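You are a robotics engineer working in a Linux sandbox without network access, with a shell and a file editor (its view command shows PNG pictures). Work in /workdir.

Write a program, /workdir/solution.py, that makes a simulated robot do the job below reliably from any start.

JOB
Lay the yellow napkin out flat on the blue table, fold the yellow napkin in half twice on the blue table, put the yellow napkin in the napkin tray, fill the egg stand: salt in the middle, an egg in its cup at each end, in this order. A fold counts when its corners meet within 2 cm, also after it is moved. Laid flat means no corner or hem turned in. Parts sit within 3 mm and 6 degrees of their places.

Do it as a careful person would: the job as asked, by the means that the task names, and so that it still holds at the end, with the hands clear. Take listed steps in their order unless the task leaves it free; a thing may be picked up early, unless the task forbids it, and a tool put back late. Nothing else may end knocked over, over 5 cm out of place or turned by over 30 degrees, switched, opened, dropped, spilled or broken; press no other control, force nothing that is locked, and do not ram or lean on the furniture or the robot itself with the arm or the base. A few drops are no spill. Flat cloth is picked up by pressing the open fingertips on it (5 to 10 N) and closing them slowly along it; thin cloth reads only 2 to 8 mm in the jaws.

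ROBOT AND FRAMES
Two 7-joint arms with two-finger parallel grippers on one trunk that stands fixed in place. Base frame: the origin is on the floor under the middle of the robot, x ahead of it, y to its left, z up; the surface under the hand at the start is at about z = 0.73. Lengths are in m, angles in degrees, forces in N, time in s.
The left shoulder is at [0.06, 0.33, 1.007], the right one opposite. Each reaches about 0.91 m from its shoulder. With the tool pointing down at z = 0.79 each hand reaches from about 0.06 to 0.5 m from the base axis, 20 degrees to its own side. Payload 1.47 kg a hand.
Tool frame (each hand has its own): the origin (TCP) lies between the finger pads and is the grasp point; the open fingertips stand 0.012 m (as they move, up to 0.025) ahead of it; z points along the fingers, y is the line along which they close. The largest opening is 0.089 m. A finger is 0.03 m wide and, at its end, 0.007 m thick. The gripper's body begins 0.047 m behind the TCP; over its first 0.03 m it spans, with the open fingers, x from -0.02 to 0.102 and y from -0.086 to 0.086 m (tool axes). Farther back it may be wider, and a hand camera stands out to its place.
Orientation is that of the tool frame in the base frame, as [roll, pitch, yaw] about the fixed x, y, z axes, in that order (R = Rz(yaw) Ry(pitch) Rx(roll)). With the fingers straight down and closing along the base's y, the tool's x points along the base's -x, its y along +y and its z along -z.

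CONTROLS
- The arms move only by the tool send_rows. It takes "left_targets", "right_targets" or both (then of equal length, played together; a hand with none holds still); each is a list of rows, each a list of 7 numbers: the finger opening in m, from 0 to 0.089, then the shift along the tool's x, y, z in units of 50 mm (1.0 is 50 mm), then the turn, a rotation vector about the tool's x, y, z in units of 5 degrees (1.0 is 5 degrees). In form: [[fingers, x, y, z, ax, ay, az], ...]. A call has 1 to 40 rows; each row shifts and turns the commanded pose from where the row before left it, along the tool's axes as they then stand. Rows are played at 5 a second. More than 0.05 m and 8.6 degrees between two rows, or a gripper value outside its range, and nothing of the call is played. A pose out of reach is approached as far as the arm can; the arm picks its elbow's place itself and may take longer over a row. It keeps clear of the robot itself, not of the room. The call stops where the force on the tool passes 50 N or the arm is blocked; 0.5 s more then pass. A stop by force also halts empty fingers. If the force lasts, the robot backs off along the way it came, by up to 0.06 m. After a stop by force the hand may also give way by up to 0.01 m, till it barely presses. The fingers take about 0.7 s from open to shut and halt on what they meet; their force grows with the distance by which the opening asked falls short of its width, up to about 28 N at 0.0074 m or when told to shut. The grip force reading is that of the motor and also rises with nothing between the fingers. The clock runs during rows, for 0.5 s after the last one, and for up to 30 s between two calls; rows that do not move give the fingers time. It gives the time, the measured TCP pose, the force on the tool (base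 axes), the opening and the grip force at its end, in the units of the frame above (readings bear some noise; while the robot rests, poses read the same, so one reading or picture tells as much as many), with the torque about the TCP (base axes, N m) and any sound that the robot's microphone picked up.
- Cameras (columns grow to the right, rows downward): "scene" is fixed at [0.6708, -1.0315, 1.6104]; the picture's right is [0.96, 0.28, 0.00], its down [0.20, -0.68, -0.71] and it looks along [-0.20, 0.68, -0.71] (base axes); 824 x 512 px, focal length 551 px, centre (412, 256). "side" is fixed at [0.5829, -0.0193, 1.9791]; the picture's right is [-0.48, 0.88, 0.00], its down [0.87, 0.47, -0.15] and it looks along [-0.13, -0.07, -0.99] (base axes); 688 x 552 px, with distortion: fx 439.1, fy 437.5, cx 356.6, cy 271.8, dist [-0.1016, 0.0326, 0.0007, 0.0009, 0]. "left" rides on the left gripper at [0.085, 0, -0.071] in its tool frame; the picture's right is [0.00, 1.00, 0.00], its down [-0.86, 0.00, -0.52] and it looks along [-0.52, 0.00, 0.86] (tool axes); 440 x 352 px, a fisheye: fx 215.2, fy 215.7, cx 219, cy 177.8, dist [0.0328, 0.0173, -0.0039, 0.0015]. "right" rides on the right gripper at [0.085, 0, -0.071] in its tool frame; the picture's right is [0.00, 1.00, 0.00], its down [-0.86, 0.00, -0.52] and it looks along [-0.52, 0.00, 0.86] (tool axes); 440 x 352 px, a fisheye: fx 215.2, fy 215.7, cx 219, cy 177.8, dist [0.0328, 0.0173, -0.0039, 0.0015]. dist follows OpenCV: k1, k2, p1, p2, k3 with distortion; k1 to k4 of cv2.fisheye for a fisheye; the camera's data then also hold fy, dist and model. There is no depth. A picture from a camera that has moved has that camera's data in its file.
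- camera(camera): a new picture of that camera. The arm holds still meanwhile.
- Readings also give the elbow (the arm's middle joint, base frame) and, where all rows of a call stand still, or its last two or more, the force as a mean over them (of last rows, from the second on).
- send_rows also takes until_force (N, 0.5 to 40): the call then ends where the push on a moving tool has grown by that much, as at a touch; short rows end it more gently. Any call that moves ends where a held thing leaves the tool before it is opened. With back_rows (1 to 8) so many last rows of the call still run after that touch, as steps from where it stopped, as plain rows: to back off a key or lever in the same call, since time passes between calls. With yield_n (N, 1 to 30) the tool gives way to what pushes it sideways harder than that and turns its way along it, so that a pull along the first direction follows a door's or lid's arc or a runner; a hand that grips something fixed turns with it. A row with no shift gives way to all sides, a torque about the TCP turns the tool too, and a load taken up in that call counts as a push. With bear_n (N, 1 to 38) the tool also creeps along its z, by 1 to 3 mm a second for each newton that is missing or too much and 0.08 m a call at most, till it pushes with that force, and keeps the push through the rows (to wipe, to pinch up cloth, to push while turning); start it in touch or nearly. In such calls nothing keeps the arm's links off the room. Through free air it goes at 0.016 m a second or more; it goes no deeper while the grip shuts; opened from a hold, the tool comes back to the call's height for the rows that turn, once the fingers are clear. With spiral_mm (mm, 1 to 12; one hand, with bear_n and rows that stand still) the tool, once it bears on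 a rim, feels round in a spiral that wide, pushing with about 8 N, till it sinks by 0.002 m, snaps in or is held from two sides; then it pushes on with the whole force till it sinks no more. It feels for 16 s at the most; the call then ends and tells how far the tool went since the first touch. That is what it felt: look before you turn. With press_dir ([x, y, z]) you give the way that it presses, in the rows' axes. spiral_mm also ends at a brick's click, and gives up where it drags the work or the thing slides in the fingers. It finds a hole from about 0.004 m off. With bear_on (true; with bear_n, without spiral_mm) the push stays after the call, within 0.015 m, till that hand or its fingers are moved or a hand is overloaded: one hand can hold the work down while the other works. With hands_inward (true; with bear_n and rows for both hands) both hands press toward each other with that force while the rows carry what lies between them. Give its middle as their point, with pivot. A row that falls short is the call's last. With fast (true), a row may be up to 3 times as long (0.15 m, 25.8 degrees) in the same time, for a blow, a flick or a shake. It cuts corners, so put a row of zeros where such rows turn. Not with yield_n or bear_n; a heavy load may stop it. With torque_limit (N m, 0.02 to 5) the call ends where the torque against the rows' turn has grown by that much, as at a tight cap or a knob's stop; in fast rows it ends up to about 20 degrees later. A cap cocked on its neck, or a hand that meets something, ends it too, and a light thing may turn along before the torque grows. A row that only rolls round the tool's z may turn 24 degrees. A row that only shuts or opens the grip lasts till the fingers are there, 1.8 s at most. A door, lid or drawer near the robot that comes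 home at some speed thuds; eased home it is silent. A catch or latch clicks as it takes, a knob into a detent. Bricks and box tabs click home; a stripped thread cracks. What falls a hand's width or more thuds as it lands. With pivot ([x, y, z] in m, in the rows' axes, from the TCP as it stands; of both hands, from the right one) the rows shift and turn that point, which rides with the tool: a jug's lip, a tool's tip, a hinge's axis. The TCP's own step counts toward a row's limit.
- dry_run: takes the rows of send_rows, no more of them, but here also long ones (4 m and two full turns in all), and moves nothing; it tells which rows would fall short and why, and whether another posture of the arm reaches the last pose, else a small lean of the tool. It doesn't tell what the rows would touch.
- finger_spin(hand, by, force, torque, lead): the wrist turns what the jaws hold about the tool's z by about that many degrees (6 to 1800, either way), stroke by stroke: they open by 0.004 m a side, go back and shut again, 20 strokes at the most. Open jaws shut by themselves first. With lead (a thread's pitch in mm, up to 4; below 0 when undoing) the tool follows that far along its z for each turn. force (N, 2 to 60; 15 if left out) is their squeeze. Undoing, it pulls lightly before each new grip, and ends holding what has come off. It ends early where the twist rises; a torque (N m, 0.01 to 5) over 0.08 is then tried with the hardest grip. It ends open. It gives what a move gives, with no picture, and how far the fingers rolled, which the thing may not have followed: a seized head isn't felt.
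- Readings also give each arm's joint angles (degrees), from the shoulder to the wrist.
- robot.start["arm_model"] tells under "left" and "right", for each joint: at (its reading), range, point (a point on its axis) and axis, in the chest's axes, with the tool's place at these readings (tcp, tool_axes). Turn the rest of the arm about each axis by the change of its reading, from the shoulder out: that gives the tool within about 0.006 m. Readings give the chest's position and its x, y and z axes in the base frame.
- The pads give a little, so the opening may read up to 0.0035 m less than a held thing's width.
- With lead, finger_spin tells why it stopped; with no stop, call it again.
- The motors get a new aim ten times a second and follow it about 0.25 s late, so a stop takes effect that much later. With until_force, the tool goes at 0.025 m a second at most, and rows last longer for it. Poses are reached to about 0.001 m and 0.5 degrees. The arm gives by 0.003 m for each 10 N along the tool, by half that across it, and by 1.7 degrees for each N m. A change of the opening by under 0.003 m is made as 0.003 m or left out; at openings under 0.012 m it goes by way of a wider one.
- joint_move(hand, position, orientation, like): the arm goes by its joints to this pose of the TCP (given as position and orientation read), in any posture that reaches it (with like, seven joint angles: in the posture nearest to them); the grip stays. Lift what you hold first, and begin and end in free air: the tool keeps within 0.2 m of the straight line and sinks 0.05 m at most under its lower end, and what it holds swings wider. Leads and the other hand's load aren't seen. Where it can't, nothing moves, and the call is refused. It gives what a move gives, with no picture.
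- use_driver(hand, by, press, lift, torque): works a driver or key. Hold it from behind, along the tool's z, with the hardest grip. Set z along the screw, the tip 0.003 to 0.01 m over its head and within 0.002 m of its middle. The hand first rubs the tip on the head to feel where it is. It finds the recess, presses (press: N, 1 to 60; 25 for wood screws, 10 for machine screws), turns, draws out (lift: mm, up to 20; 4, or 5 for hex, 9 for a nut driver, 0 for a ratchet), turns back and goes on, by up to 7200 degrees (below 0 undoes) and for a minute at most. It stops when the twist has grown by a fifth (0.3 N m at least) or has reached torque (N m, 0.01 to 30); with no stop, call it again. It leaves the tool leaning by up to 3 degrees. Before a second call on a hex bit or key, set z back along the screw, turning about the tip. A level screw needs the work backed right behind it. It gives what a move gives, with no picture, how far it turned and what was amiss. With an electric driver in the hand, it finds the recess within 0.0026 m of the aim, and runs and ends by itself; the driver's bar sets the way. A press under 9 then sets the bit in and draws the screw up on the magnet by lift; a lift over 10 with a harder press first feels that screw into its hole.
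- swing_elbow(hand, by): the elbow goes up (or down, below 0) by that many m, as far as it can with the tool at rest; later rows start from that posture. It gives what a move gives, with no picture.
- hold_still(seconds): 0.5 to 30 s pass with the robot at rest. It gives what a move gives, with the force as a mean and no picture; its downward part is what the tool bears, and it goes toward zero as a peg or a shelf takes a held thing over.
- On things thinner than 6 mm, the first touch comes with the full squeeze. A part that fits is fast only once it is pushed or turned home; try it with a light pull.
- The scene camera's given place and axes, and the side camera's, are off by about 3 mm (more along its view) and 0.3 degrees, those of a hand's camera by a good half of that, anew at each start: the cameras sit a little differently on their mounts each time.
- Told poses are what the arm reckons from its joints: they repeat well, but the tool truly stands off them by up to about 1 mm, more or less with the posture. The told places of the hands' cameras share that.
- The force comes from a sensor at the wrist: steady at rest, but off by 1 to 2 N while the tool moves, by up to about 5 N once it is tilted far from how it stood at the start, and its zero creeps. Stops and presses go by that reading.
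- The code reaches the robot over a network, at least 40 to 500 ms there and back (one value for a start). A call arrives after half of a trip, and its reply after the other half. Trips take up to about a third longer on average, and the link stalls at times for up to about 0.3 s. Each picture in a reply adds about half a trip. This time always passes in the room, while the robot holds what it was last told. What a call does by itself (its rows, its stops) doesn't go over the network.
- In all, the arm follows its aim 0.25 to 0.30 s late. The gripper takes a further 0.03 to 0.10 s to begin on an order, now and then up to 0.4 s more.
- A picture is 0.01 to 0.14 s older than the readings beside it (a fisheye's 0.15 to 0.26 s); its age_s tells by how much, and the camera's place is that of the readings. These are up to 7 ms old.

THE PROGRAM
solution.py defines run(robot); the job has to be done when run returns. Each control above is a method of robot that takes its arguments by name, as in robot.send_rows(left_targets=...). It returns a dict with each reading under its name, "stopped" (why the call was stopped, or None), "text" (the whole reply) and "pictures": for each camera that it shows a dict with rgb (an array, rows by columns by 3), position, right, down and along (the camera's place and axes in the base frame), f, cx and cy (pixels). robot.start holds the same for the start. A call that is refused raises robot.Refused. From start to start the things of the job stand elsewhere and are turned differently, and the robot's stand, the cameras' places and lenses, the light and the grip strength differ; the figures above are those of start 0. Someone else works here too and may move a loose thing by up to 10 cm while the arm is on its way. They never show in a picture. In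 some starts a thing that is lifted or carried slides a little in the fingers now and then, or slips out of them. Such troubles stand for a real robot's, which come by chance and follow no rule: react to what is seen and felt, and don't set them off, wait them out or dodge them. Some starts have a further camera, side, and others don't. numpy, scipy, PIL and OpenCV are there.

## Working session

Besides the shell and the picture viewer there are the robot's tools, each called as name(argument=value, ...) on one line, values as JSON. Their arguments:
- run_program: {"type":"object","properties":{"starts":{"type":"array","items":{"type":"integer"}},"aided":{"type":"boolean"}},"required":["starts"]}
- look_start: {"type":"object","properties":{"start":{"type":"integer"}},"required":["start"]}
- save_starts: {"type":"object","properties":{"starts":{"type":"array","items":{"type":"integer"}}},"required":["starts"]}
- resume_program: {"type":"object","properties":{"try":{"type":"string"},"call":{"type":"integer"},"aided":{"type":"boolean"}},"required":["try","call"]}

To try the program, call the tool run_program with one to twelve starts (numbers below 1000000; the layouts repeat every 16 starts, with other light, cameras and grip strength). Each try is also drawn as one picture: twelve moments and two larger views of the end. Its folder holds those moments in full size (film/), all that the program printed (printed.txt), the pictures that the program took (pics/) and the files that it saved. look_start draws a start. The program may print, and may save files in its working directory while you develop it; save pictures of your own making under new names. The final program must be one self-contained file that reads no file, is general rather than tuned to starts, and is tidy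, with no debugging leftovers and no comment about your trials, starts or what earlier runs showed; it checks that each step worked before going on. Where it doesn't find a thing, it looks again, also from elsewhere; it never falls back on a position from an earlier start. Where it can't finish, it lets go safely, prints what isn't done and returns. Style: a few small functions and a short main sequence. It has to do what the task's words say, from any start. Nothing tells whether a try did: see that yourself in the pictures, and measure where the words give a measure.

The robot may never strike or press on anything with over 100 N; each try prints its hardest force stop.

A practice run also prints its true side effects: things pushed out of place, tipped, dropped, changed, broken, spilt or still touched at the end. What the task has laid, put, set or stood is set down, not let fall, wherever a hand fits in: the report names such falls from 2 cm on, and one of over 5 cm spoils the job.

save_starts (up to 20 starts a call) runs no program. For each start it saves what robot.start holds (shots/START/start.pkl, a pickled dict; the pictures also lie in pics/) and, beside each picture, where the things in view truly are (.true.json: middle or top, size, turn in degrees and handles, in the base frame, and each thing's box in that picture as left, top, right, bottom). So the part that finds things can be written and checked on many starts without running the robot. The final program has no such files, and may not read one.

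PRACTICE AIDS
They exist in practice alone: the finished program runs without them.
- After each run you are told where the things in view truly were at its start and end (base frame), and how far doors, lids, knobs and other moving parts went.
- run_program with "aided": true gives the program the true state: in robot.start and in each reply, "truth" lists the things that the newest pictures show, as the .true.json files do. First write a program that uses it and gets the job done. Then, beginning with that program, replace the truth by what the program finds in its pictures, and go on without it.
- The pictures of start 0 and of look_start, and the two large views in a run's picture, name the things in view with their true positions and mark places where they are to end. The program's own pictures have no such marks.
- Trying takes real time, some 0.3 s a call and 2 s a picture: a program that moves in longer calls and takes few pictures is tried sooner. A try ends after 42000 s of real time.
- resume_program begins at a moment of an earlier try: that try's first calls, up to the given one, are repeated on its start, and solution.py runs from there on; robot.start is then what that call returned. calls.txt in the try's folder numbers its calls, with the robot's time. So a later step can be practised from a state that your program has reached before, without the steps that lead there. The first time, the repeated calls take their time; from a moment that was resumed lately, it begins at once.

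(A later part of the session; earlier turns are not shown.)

run_program(starts=[48,49,50,51,52,53,54,55,57,58,62,63], aided=true)

```text
start 48: the program ran to its end; ended at 340 s after 214 calls; force stops 0; side effects: none; picture: runs/037_start48/film.png
truly, at the start (base frame, m): yellow napkin middle [0.49, -0.239, 0.754], its own corners [[0.557, -0.243, 0.731], [0.499, -0.328, 0.733], [0.45, -0.306, 0.731], [0.51, -0.154, 0.731]], 19% lying open; blue table top [0.551, -0.215, 0.73], turned -90.0 degrees; tray top [0.43, -0.536, 0.736], turned -84.0 degrees; egg cup middle [0.474, 0.206, 0.753], turned -118.0 degrees; boiled egg middle [0.346, 0.148, 0.762], turned -98.0 degrees; egg cup middle [0.442, -0.053, 0.753], turned 177.0 degrees; boiled egg middle [0.454, 0.088, 0.758], turned -89.0 degrees; salt shaker middle [0.361, -0.059, 0.76], turned 162.0 degrees; egg stand middle [0.565, 0.12, 0.74], turned -90.0 degrees; pulp egg holder middle [0.341, 0.111, 0.74], turned -98.0 degrees; napkin tray middle [0.43, -0.536, 0.744], turned -84.0 degrees
truly, at the end (base frame, m): yellow napkin middle [0.436, -0.545, 0.74], its own corners [[0.509, -0.462, 0.748], [0.518, -0.476, 0.748], [0.524, -0.48, 0.739], [0.502, -0.462, 0.749]], 25% lying open; blue table top [0.551, -0.215, 0.73], turned -90.0 degrees; tray top [0.43, -0.536, 0.736], turned -84.0 degrees; egg cup middle [0.474, 0.206, 0.753], turned -118.0 degrees; boiled egg middle [0.346, 0.148, 0.762], turned -98.0 degrees; egg cup middle [0.664, 0.059, 0.753], turned 177.0 degrees; boiled egg middle [0.454, 0.088, 0.758], turned -89.0 degrees; salt shaker middle [0.365, 0.239, 0.76], turned 117.0 degrees; napkin tray middle [0.43, -0.536, 0.744], turned -84.0 degrees;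 terrace window handle middle [0.774, -0.528, 1.349], turned to 0.0 degrees (shut 0.0, open 90.0)
truly, parts that move: radio tuning knob turns from 0 (shut) to 270 (open) degrees: 0 at the start, 0 to 0 on the way, 0 at the end; radio volume knob turns from 0 (shut) to 270 (open) degrees: 0 at the start, 0 to 0 on the way, 0 at the end; terrace window handle turns from 0 (shut) to 90 (open) degrees: 0 at the start, 0 to 0 on the way, 0 at the end; coaster drawer slides from 0 (shut) to 328 (open) mm: 0 at the start, 0 to 0 on the way, 0 at the end

start 49: the program ran to its end; ended at 454 s after 303 calls; force stops 0; side effects: none; picture: runs/037_start49/film.png
truly, at the start (base frame, m): yellow napkin middle [0.66, -0.182, 0.751], its own corners [[0.703, -0.204, 0.731], [0.646, -0.265, 0.731], [0.611, -0.209, 0.768], [0.715, -0.07, 0.731]], 21% lying open; blue table top [0.651, -0.165, 0.73], turned -90.0 degrees; tray top [0.56, -0.497, 0.736], turned -75.0 degrees; egg cup middle [0.543, 0.257, 0.753], turned 40.0 degrees; boiled egg middle [0.379, 0.292, 0.75], turned -137.0 degrees; egg cup middle [0.585, 0.114, 0.753], turned -8.0 degrees; boiled egg middle [0.453, 0.145, 0.762], turned -89.0 degrees; salt shaker middle [0.634, 0.031, 0.76], turned 63.0 degrees; pulp egg holder middle [0.453, 0.182, 0.74], turned -89.0 degrees; egg stand middle [0.665, 0.17, 0.74], turned -90.0 degrees
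truly, at the end (base frame, m): yellow napkin middle [0.559, -0.51, 0.74], its own corners [[0.631, -0.428, 0.755], [0.643, -0.431, 0.737], [0.622, -0.427, 0.742], [0.606, -0.416, 0.742]], 26% lying open; blue table top [0.651, -0.165, 0.73], turned -90.0 degrees; tray top [0.56, -0.497, 0.736], turned -75.0 degrees; egg cup middle [0.665, 0.233, 0.764], turned -8.0 degrees; boiled egg middle [0.666, 0.234, 0.793], turned 89.0 degrees; egg cup middle [0.665, 0.105, 0.764], turned -85.0 degrees; boiled egg middle [0.665, 0.106, 0.793], turned -135.0 degrees; salt shaker middle [0.665, 0.169, 0.771], turned 61.0 degrees; egg stand middle [0.665, 0.17, 0.74], turned -90.0 degrees; pulp egg holder middle [0.453, 0.182, 0.74], turned -89.0 degrees; napkin tray middle [0.56, -0.497, 0.744], turned -75.0 degrees; coaster drawer middle [0.56, 0.625, 0.775], slid to 0.0 (shut 0.0, open 0.328)
truly, parts that move: terrace window handle turns from 0 (shut) to 90 (open) degrees: 0 at the start, 0 to 0 on the way, 0 at the end; radio tuning knob turns from 0 (shut) to 270 (open) degrees: 0 at the start, 0 to 0 on the way, 0 at the end; radio volume knob turns from 0 (shut) to 270 (open) degrees: 0 at the start, 0 to 0 on the way, 0 at the end; coaster drawer slides from 0 (shut) to 328 (open) mm: 0 at the start, 0 to 0 on the way, 0 at the end

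start 50: the program ran to its end; ended at 407 s after 226 calls; force stops 0; side effects: none; picture: runs/037_start50/film.png
truly, at the start (base frame, m): yellow napkin middle [0.553, -0.116, 0.75], its own corners [[0.618, -0.109, 0.731], [0.605, -0.201, 0.731], [0.535, -0.185, 0.731], [0.562, -0.022, 0.731]], 18% lying open; blue table top [0.601, -0.115, 0.73], turned -90.0 degrees; tray top [0.604, -0.388, 0.736], turned -91.0 degrees; egg cup middle [0.508, 0.334, 0.753], turned 92.0 degrees; boiled egg middle [0.319, 0.29, 0.758], turned 144.0 degrees; egg cup middle [0.511, 0.165, 0.753], turned 174.0 degrees; boiled egg middle [0.382, -0.007, 0.758], turned -58.0 degrees; salt shaker middle [0.348, 0.071, 0.76], turned -87.0 degrees; pulp egg holder middle [0.4, 0.22, 0.74], turned -90.0 degrees; egg stand middle [0.615, 0.22, 0.74], turned -90.0 degrees; napkin tray middle [0.604, -0.388, 0.744], turned -91.0 degrees
truly, at the end (base frame, m): yellow napkin middle [0.606, -0.388, 0.74], its own corners [[0.554, -0.317, 0.74], [0.537, -0.306, 0.737], [0.54, -0.296, 0.74], [0.535, -0.324, 0.737]], 27% lying open; blue table top [0.601, -0.115, 0.73], turned -90.0 degrees; tray top [0.604, -0.388, 0.736], turned -91.0 degrees; egg cup middle [0.508, 0.334, 0.753], turned 92.0 degrees; boiled egg middle [0.319, 0.29, 0.758], turned 144.0 degrees; egg cup middle [0.511, 0.165, 0.753], turned 174.0 degrees; boiled egg middle [0.401, 0.183, 0.762], turned -58.0 degrees; salt shaker middle [0.49, 0.249, 0.76], turned -87.0 degrees; napkin tray middle [0.604, -0.388, 0.744], turned -91.0 degrees; terrace window handle middle [0.825, -0.428, 1.349], turned to 0.0 degrees (shut 0.0, open 90.0); pulp egg holder middle [0.4, 0.22, 0.74], turned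 -90.0 degrees
truly, parts that move: terrace window handle turns from 0 (shut) to 90 (open) degrees: 0 at the start, 0 to 0 on the way, 0 at the end; radio tuning knob turns from 0 (shut) to 270 (open) degrees: 0 at the start, 0 to 0 on the way, 0 at the end; radio volume knob turns from 0 (shut) to 270 (open) degrees: 0 at the start, 0 to 0 on the way, 0 at the end; coaster drawer slides from 0 (shut) to 328 (open) mm: 0 at the start, 0 to 0 on the way, 0 at the end

start 51: the program ran to its end; ended at 437 s after 299 calls; force stops 0; side effects: none; picture: runs/037_start51/film.png
truly, at the start (base frame, m): yellow napkin middle [0.527, -0.235, 0.749], its own corners [[0.6, -0.24, 0.731], [0.586, -0.324, 0.734], [0.511, -0.295, 0.731], [0.529, -0.136, 0.731]], 23% lying open; blue table top [0.601, -0.215, 0.73], turned -90.0 degrees; tray top [0.605, -0.518, 0.736], turned -95.0 degrees; egg cup middle [0.522, 0.104, 0.753], turned -3.0 degrees; boiled egg middle [0.345, 0.152, 0.758], turned 54.0 degrees; egg cup middle [0.594, -0.033, 0.753], turned 9.0 degrees; boiled egg middle [0.422, -0.063, 0.758], turned -116.0 degrees; salt shaker middle [0.435, 0.258, 0.76], turned 151.0 degrees; pulp egg holder middle [0.4, 0.12, 0.74], turned -90.0 degrees; egg stand middle [0.615, 0.12, 0.74], turned -90.0 degrees
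truly, at the end (base frame, m): yellow napkin middle [0.618, -0.52, 0.742], its own corners [[0.565, -0.406, 0.737], [0.547, -0.417, 0.747], [0.649, -0.548, 0.738], [0.523, -0.491, 0.741]], 30% lying open; blue table top [0.601, -0.215, 0.73], turned -90.0 degrees; tray top [0.605, -0.518, 0.736], turned -95.0 degrees; egg cup middle [0.615, 0.055, 0.764], turned -49.0 degrees; boiled egg middle [0.615, 0.184, 0.793], turned -36.0 degrees; egg cup middle [0.615, 0.183, 0.764], turned -21.0 degrees; boiled egg middle [0.616, 0.056, 0.793], turned -163.0 degrees; salt shaker middle [0.616, 0.119, 0.771], turned 151.0 degrees; egg stand middle [0.615, 0.12, 0.74], turned -90.0 degrees; pulp egg holder middle [0.398, 0.122, 0.74], turned -91.0 degrees; radio tuning knob middle [0.649, 0.531, 0.956], turned to 0.0 degrees (shut 0.0, open 270.0); coaster drawer middle [0.51, 0.575, 0.775], slid to 0.0 (shut 0.0, open 0.328); napkin tray middle [0.605, -0.518, 0.744], turned -95.0 degrees; radio volume knob middle [0.649, 0.578, 0.956], turned to 0.0 degrees (shut 0.0, open 270.0)
truly, parts that move: radio tuning knob turns from 0 (shut) to 270 (open) degrees: 0 at the start, 0 to 0 on the way, 0 at the end; terrace window handle turns from 0 (shut) to 90 (open) degrees: 0 at the start, 0 to 0 on the way, 0 at the end; radio volume knob turns from 0 (shut) to 270 (open) degrees: 0 at the start, 0 to 0 on the way, 0 at the end; coaster drawer slides from 0 (shut) to 328 (open) mm: 0 at the start, 0 to 0 on the way, 0 at the end

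start 52: the program ran to its end; ended at 493 s after 327 calls; force stops 0; side effects: none; picture: runs/037_start52/film.png
truly, at the start (base frame, m): yellow napkin middle [0.632, -0.195, 0.751], its own corners [[0.671, -0.238, 0.731], [0.616, -0.306, 0.732], [0.579, -0.185, 0.731], [0.68, -0.11, 0.731]], 18% lying open; blue table top [0.701, -0.165, 0.73], turned -90.0 degrees; tray top [0.714, -0.423, 0.736], turned -76.0 degrees; egg cup middle [0.56, 0.301, 0.753], turned -84.0 degrees; boiled egg middle [0.482, 0.296, 0.758], turned -25.0 degrees; egg cup middle [0.555, 0.047, 0.753], turned -51.0 degrees; boiled egg middle [0.476, -0.036, 0.758], turned 89.0 degrees; salt shaker middle [0.631, 0.272, 0.76], turned -178.0 degrees; pulp egg holder middle [0.5, 0.17, 0.74], turned -90.0 degrees; egg stand middle [0.715, 0.17, 0.74], turned -90.0 degrees
truly, at the end (base frame, m): yellow napkin middle [0.701, -0.408, 0.74], its own corners [[0.723, -0.301, 0.751], [0.725, -0.304, 0.742], [0.728, -0.303, 0.743], [0.738, -0.305, 0.743]], 26% lying open; blue table top [0.701, -0.165, 0.73], turned -90.0 degrees; tray top [0.714, -0.423, 0.736], turned -76.0 degrees; egg cup middle [0.715, 0.236, 0.753], turned -87.0 degrees; boiled egg middle [0.482, 0.296, 0.758], turned -25.0 degrees; egg cup middle [0.725, 0.097, 0.764], turned -111.0 degrees; boiled egg middle [0.501, 0.133, 0.762], turned 89.0 degrees; salt shaker middle [0.746, 0.157, 0.771], turned 164.0 degrees; pulp egg holder middle [0.5, 0.17, 0.74], turned -90.0 degrees; egg stand middle [0.745, 0.157, 0.74], turned -108.0 degrees
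truly, parts that move: terrace window handle turns from 0 (shut) to 90 (open) degrees: 0 at the start, 0 to 0 on the way, 0 at the end; radio tuning knob turns from 0 (shut) to 270 (open) degrees: 0 at the start, 0 to 0 on the way, 0 at the end; radio volume knob turns from 0 (shut) to 270 (open) degrees: 0 at the start, 0 to 0 on the way, 0 at the end; coaster drawer slides from 0 (shut) to 328 (open) mm: 0 at the start, 0 to 0 on the way, 0 at the end

start 53: the program ran to its end; ended at 465 s after 302 calls; force stops 0; side effects: none; picture: runs/037_start53/film.png
truly, at the start (base frame, m): yellow napkin middle [0.441, -0.096, 0.751], its own corners [[0.516, -0.093, 0.731], [0.486, -0.186, 0.731], [0.426, -0.164, 0.731], [0.433, 0.031, 0.731]], 21% lying open; blue table top [0.551, -0.115, 0.73], turned -90.0 degrees; tray top [0.452, -0.367, 0.736], turned -117.0 degrees; egg cup middle [0.428, 0.334, 0.753], turned -98.0 degrees; boiled egg middle [0.327, 0.326, 0.758], turned 25.0 degrees; egg cup middle [0.352, 0.102, 0.753], turned 173.0 degrees; boiled egg middle [0.328, 0.242, 0.75], turned -71.0 degrees; salt shaker middle [0.49, 0.053, 0.76], turned 147.0 degrees; pulp egg holder middle [0.419, 0.221, 0.74], turned -97.0 degrees; egg stand middle [0.565, 0.22, 0.74], turned -90.0 degrees; napkin tray middle [0.452, -0.367, 0.744], turned -117.0 degrees
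truly, at the end (base frame, m): yellow napkin middle [0.474, -0.36, 0.74], its own corners [[0.474, -0.25, 0.753], [0.465, -0.259, 0.739], [0.444, -0.259, 0.739], [0.482, -0.252, 0.759]], 27% lying open; blue table top [0.551, -0.115, 0.73], turned -90.0 degrees; tray top [0.452, -0.367, 0.736], turned -117.0 degrees; egg cup middle [0.565, 0.284, 0.764], turned -96.0 degrees; boiled egg middle [0.565, 0.283, 0.793], turned 13.0 degrees; egg cup middle [0.564, 0.156, 0.764], turned 128.0 degrees; boiled egg middle [0.565, 0.157, 0.793], turned 54.0 degrees; salt shaker middle [0.565, 0.219, 0.771], turned 102.0 degrees; pulp egg holder middle [0.419, 0.221, 0.74], turned -97.0 degrees; egg stand middle [0.565, 0.22, 0.74], turned -90.0 degrees; napkin tray middle [0.452, -0.367, 0.744], turned -117.0 degrees; radio tuning knob middle [0.599, 0.631, 0.956], turned to 0.0 degrees (shut 0.0, open 270.0); coaster drawer middle [0.46, 0.675, 0.775], slid to 0.0 (shut 0.0, open 0.328); radio volume knob middle [0.599, 0.678, 0.956], turned to 0.0 degrees (shut 0.0, open 270.0)
truly, parts that move: terrace window handle turns from 0 (shut) to 90 (open) degrees: 0 at the start, 0 to 0 on the way, 0 at the end; radio tuning knob turns from 0 (shut) to 270 (open) degrees: 0 at the start, 0 to 0 on the way, 0 at the end; radio volume knob turns from 0 (shut) to 270 (open) degrees: 0 at the start, 0 to 0 on the way, 0 at the end; coaster drawer slides from 0 (shut) to 328 (open) mm: 0 at the start, 0 to 0 on the way, 0 at the end

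start 54: the program ran to its end; ended at 426 s after 269 calls; force stops 1, the hardest at 50 N; side effects: none; picture: runs/037_start54/film.png
truly, at the start (base frame, m): yellow napkin middle [0.556, -0.181, 0.75], its own corners [[0.624, -0.173, 0.731], [0.601, -0.263, 0.732], [0.532, -0.253, 0.731], [0.546, -0.066, 0.731]], 20% lying open; blue table top [0.651, -0.165, 0.73], turned -90.0 degrees; tray top [0.561, -0.405, 0.736], turned -103.0 degrees; egg cup middle [0.574, 0.233, 0.753], turned 139.0 degrees; boiled egg middle [0.41, 0.282, 0.758], turned 96.0 degrees; egg cup middle [0.478, -0.048, 0.753], turned -149.0 degrees; boiled egg middle [0.414, 0.047, 0.758], turned 69.0 degrees; salt shaker middle [0.477, 0.06, 0.76], turned 47.0 degrees; napkin tray middle [0.561, -0.405, 0.744], turned -103.0 degrees; pulp egg holder middle [0.45, 0.17, 0.74], turned -90.0 degrees; egg stand middle [0.665, 0.17, 0.74], turned -90.0 degrees
truly, at the end (base frame, m): yellow napkin middle [0.577, -0.403, 0.742], its own corners [[0.619, -0.419, 0.738], [0.471, -0.372, 0.739], [0.533, -0.281, 0.743], [0.521, -0.296, 0.742]], 30% lying open; blue table top [0.651, -0.165, 0.73], turned -90.0 degrees; tray top [0.567, -0.391, 0.736], turned -104.0 degrees; egg cup middle [0.574, 0.233, 0.753], turned 139.0 degrees; boiled egg middle [0.41, 0.282, 0.758], turned 96.0 degrees; egg cup middle [0.506, 0.291, 0.753], turned 162.0 degrees; boiled egg middle [0.452, 0.134, 0.762], turned 39.0 degrees; salt shaker middle [0.537, 0.159, 0.76], turned 33.0 degrees; napkin tray middle [0.567, -0.391, 0.744], turned -104.0 degrees; terrace window handle middle [0.875, -0.478, 1.349], turned to 0.0 degrees (shut 0.0, open 90.0); pulp egg holder middle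 [0.451, 0.17, 0.74], turned -89.0 degrees
truly, parts that move: terrace window handle turns from 0 (shut) to 90 (open) degrees: 0 at the start, 0 to 0 on the way, 0 at the end; radio tuning knob turns from 0 (shut) to 270 (open) degrees: 0 at the start, 0 to 0 on the way, 0 at the end; radio volume knob turns from 0 (shut) to 270 (open) degrees: 0 at the start, 0 to 0 on the way, 0 at the end; coaster drawer slides from 0 (shut) to 328 (open) mm: 0 at the start, 0 to 0 on the way, 0 at the end

start 55: the program ran to its end; ended at 481 s after 263 calls; force stops 0; side effects: none; picture: runs/037_start55/film.png
truly, at the start (base frame, m): yellow napkin middle [0.61, -0.187, 0.752], its own corners [[0.663, -0.22, 0.731], [0.599, -0.284, 0.731], [0.578, -0.206, 0.731], [0.649, -0.074, 0.731]], 19% lying open; blue table top [0.651, -0.165, 0.73], turned -90.0 degrees; tray top [0.677, -0.481, 0.736], turned -117.0 degrees; egg cup middle [0.484, 0.292, 0.753], turned 33.0 degrees; boiled egg middle [0.376, 0.256, 0.758], turned -129.0 degrees; egg cup middle [0.562, 0.012, 0.753], turned -1.0 degrees; boiled egg middle [0.43, 0.025, 0.758], turned 55.0 degrees; salt shaker middle [0.579, 0.206, 0.76], turned 4.0 degrees; pulp egg holder middle [0.45, 0.17, 0.74], turned -90.0 degrees; egg stand middle [0.665, 0.17, 0.74], turned -90.0 degrees
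truly, at the end (base frame, m): yellow napkin middle [0.689, -0.492, 0.74], its own corners [[0.663, -0.393, 0.737], [0.665, -0.396, 0.738], [0.656, -0.39, 0.737], [0.697, -0.385, 0.744]], 27% lying open; blue table top [0.651, -0.165, 0.73], turned -90.0 degrees; tray top [0.681, -0.482, 0.736], turned -118.0 degrees; egg cup middle [0.484, 0.292, 0.753], turned 33.0 degrees; boiled egg middle [0.376, 0.256, 0.758], turned -129.0 degrees; egg cup middle [0.547, 0.137, 0.753], turned 75.0 degrees; boiled egg middle [0.451, 0.131, 0.762], turned 56.0 degrees; salt shaker middle [0.579, 0.206, 0.76], turned 4.0 degrees; napkin tray middle [0.681, -0.482, 0.744], turned -118.0 degrees; terrace window handle middle [0.874, -0.478, 1.349], turned to 0.0 degrees (shut 0.0, open 90.0)
truly, parts that move: terrace window handle turns from 0 (shut) to 90 (open) degrees: 0 at the start, 0 to 0 on the way, 0 at the end; radio tuning knob turns from 0 (shut) to 270 (open) degrees: 0 at the start, 0 to 0 on the way, 0 at the end; radio volume knob turns from 0 (shut) to 270 (open) degrees: 0 at the start, 0 to 0 on the way, 0 at the end; coaster drawer slides from 0 (shut) to 328 (open) mm: 0 at the start, 0 to 0 on the way, 0 at the end

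start 57: the program ran to its end; ended at 468 s after 276 calls; force stops 1, the hardest at 50 N; side effects: none; picture: runs/037_start57/film.png
truly, at the start (base frame, m): yellow napkin middle [0.486, -0.138, 0.75], its own corners [[0.554, -0.137, 0.731], [0.532, -0.215, 0.733], [0.44, -0.202, 0.731], [0.505, -0.025, 0.731]], 22% lying open; blue table top [0.601, -0.115, 0.73], turned -90.0 degrees; tray top [0.574, -0.366, 0.736], turned -89.0 degrees; egg cup middle [0.488, 0.297, 0.753], turned 72.0 degrees; boiled egg middle [0.393, 0.354, 0.758], turned -148.0 degrees; egg cup middle [0.494, 0.21, 0.753], turned -99.0 degrees; boiled egg middle [0.383, 0.188, 0.762], turned -90.0 degrees; salt shaker middle [0.476, 0.026, 0.76], turned 126.0 degrees; egg stand middle [0.615, 0.22, 0.74], turned -90.0 degrees; napkin tray middle [0.574, -0.366, 0.744], turned -89.0 degrees; radio tuning knob middle [0.649, 0.631, 0.956], turned to 0.0 degrees (shut 0.0, open 270.0); pulp egg holder middle [0.383, 0.225, 0.74], turned -90.0 degrees; radio volume knob middle [0.649, 0.678, 0.956], turned to 0.0 degrees (shut 0.0, open 270.0); coaster drawer middle [0.51, 0.675, 0.775], slid to 0.0 (shut 0.0, open 0.328); radio middle [0.7, 0.73, 0.996], turned -90.0 degrees
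truly, at the end (base frame, m): yellow napkin middle [0.577, -0.389, 0.742], its own corners [[0.501, -0.339, 0.737], [0.49, -0.344, 0.742], [0.481, -0.326, 0.738], [0.498, -0.335, 0.738]], 24% lying open; blue table top [0.601, -0.115, 0.73], turned -90.0 degrees; tray top [0.574, -0.366, 0.736], turned -89.0 degrees; egg cup middle [0.615, 0.284, 0.764], turned 26.0 degrees; boiled egg middle [0.615, 0.284, 0.793], turned -149.0 degrees; egg cup middle [0.615, 0.156, 0.764], turned -144.0 degrees; boiled egg middle [0.615, 0.156, 0.793], turned -133.0 degrees; salt shaker middle [0.615, 0.22, 0.771], turned 81.0 degrees; egg stand middle [0.615, 0.22, 0.74], turned -90.0 degrees; pulp egg holder middle [0.383, 0.225, 0.74], turned -90.0 degrees; napkin tray middle [0.574, -0.366, 0.744], turned -89.0 degrees; coaster drawer middle [0.51, 0.675, 0.775], slid to 0.0 (shut 0.0, open 0.328)
truly, parts that move: radio tuning knob turns from 0 (shut) to 270 (open) degrees: 0 at the start, 0 to 0 on the way, 0 at the end; radio volume knob turns from 0 (shut) to 270 (open) degrees: 0 at the start, 0 to 0 on the way, 0 at the end; coaster drawer slides from 0 (shut) to 328 (open) mm: 0 at the start, 0 to 0 on the way, 0 at the end; terrace window handle turns from 0 (shut) to 90 (open) degrees: 0 at the start, 0 to 0 on the way, 0 at the end

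start 58: the program ran to its end; ended at 340 s after 233 calls; force stops 1, the hardest at 50 N; side effects: none; picture: runs/037_start58/film.png
truly, at the start (base frame, m): yellow napkin middle [0.613, -0.121, 0.754], its own corners [[0.644, -0.15, 0.731], [0.582, -0.214, 0.731], [0.576, -0.161, 0.757], [0.643, 0.006, 0.732]], 17% lying open; blue table top [0.651, -0.165, 0.73], turned -90.0 degrees; tray top [0.63, -0.507, 0.736], turned -95.0 degrees; egg cup middle [0.584, 0.235, 0.753], turned -3.0 degrees; boiled egg middle [0.5, 0.274, 0.758], turned -174.0 degrees; egg cup middle [0.589, 0.133, 0.753], turned 89.0 degrees; boiled egg middle [0.442, 0.044, 0.762], turned -106.0 degrees; salt shaker middle [0.464, 0.184, 0.76], turned -172.0 degrees; pulp egg holder middle [0.453, 0.08, 0.74], turned -106.0 degrees; napkin tray middle [0.63, -0.507, 0.744], turned -95.0 degrees; egg stand middle [0.665, 0.17, 0.74], turned -90.0 degrees
truly, at the end (base frame, m): yellow napkin middle [0.646, -0.494, 0.74], its own corners [[0.611, -0.396, 0.74], [0.633, -0.388, 0.764], [0.578, -0.401, 0.741], [0.573, -0.415, 0.737]], 30% lying open; blue table top [0.651, -0.165, 0.73], turned -90.0 degrees; tray top [0.63, -0.507, 0.736], turned -95.0 degrees; egg cup middle [0.584, 0.235, 0.753], turned -3.0 degrees; boiled egg middle [0.5, 0.274, 0.758], turned -174.0 degrees; egg cup middle [0.589, 0.133, 0.753], turned 89.0 degrees; boiled egg middle [0.442, 0.044, 0.762], turned -106.0 degrees; salt shaker middle [0.464, 0.184, 0.76], turned -172.0 degrees; napkin tray middle [0.63, -0.507, 0.744], turned -95.0 degrees; terrace window handle middle [0.874, -0.478, 1.349], turned to 0.0 degrees (shut 0.0, open 90.0); pulp egg holder middle [0.453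, 0.08, 0.74], turned -106.0 degrees
truly, parts that move: terrace window handle turns from 0 (shut) to 90 (open) degrees: 0 at the start, 0 to 0 on the way, 0 at the end; radio tuning knob turns from 0 (shut) to 270 (open) degrees: 0 at the start, 0 to 0 on the way, 0 at the end; radio volume knob turns from 0 (shut) to 270 (open) degrees: 0 at the start, 0 to 0 on the way, 0 at the end; coaster drawer slides from 0 (shut) to 328 (open) mm: 0 at the start, 0 to 0 on the way, 0 at the end

start 62: the program ran to its end; ended at 226 s after 163 calls; force stops 0; side effects: none; picture: runs/037_start62/film.png
truly, at the start (base frame, m): yellow napkin middle [0.603, -0.031, 0.75], its own corners [[0.679, -0.026, 0.731], [0.649, -0.123, 0.732], [0.597, -0.094, 0.731], [0.6, 0.095, 0.736]], 23% lying open; blue table top [0.651, -0.065, 0.73], turned -90.0 degrees; tray top [0.648, -0.396, 0.736], turned -66.0 degrees; egg cup middle [0.545, 0.346, 0.753], turned 40.0 degrees; boiled egg middle [0.435, 0.302, 0.762], turned -79.0 degrees; egg cup middle [0.546, 0.266, 0.753], turned 180.0 degrees; boiled egg middle [0.449, 0.229, 0.762], turned -79.0 degrees; salt shaker middle [0.412, 0.096, 0.76], turned 104.0 degrees; pulp egg holder middle [0.442, 0.266, 0.74], turned -79.0 degrees; egg stand middle [0.665, 0.27, 0.74], turned -90.0 degrees; napkin tray middle [0.648, -0.396, 0.744], turned -66.0 degrees
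truly, at the end (base frame, m): yellow napkin middle [0.558, -0.03, 0.732], its own corners [[0.4, -0.195, 0.731], [0.714, -0.191, 0.743], [0.716, 0.136, 0.731], [0.405, 0.12, 0.739]], 95% lying open; blue table top [0.651, -0.065, 0.73], turned -90.0 degrees; tray top [0.651, -0.372, 0.736], turned -65.0 degrees; egg cup middle [0.545, 0.346, 0.753], turned 40.0 degrees; boiled egg middle [0.435, 0.302, 0.762], turned -79.0 degrees; egg cup middle [0.546, 0.266, 0.753], turned 180.0 degrees; boiled egg middle [0.449, 0.229, 0.762], turned -79.0 degrees; salt shaker middle [0.405, 0.386, 0.76], turned 56.0 degrees; pulp egg holder middle [0.442, 0.266, 0.74], turned -79.0 degrees; egg stand middle [0.665, 0.27, 0.74], turned -90.0 degrees
truly, parts that move: terrace window handle turns from 0 (shut) to 90 (open) degrees: 0 at the start, 0 to 0 on the way, 0 at the end; radio tuning knob turns from 0 (shut) to 270 (open) degrees: 0 at the start, 0 to 0 on the way, 0 at the end; radio volume knob turns from 0 (shut) to 270 (open) degrees: 0 at the start, 0 to 0 on the way, 0 at the end; coaster drawer slides from 0 (shut) to 328 (open) mm: 0 at the start, 0 to 0 on the way, 0 at the end

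start 63: the program ran to its end; ended at 128 s after 75 calls; force stops 0; side effects: none; picture: runs/037_start63/film.png
truly, at the start (base frame, m): yellow napkin middle [0.637, -0.146, 0.753], its own corners [[0.696, -0.152, 0.731], [0.639, -0.25, 0.731], [0.569, -0.184, 0.731], [0.654, -0.028, 0.731]], 17% lying open; blue table top [0.651, -0.165, 0.73], turned -90.0 degrees; tray top [0.654, -0.475, 0.736], turned -124.0 degrees; egg cup middle [0.565, 0.18, 0.753], turned -57.0 degrees; boiled egg middle [0.455, 0.262, 0.758], turned 104.0 degrees; egg cup middle [0.595, 0.029, 0.753], turned -93.0 degrees; boiled egg middle [0.465, 0.129, 0.762], turned -76.0 degrees; salt shaker middle [0.451, -0.056, 0.76], turned -99.0 degrees; napkin tray middle [0.654, -0.475, 0.744], turned -124.0 degrees; pulp egg holder middle [0.456, 0.165, 0.74], turned -76.0 degrees; egg stand middle [0.665, 0.17, 0.74], turned -90.0 degrees
truly, at the end (base frame, m): yellow napkin middle [0.637, -0.146, 0.753], its own corners [[0.696, -0.152, 0.731], [0.639, -0.25, 0.731], [0.569, -0.184, 0.731], [0.654, -0.028, 0.731]], 17% lying open; blue table top [0.651, -0.165, 0.73], turned -90.0 degrees; tray top [0.654, -0.475, 0.736], turned -124.0 degrees; egg cup middle [0.565, 0.18, 0.753], turned -57.0 degrees; boiled egg middle [0.455, 0.262, 0.758], turned 104.0 degrees; egg cup middle [0.565, 0.267, 0.753], turned -78.0 degrees; boiled egg middle [0.465, 0.129, 0.762], turned -76.0 degrees; salt shaker middle [0.451, -0.056, 0.76], turned -99.0 degrees; pulp egg holder middle [0.456, 0.165, 0.74], turned -76.0 degrees; napkin tray middle [0.654, -0.475, 0.744], turned -124.0 degrees; egg stand middle [0.665, 0.17, 0.74], turned -90.0 degrees; terrace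 window handle middle [0.875, -0.478, 1.349], turned to 0.0 degrees (shut 0.0, open 90.0)
truly, parts that move: terrace window handle turns from 0 (shut) to 90 (open) degrees: 0 at the start, 0 to 0 on the way, 0 at the end; radio tuning knob turns from 0 (shut) to 270 (open) degrees: 0 at the start, 0 to 0 on the way, 0 at the end; radio volume knob turns from 0 (shut) to 270 (open) degrees: 0 at the start, 0 to 0 on the way, 0 at the end; coaster drawer slides from 0 (shut) to 328 (open) mm: 0 at the start, 0 to 0 on the way, 0 at the end
```

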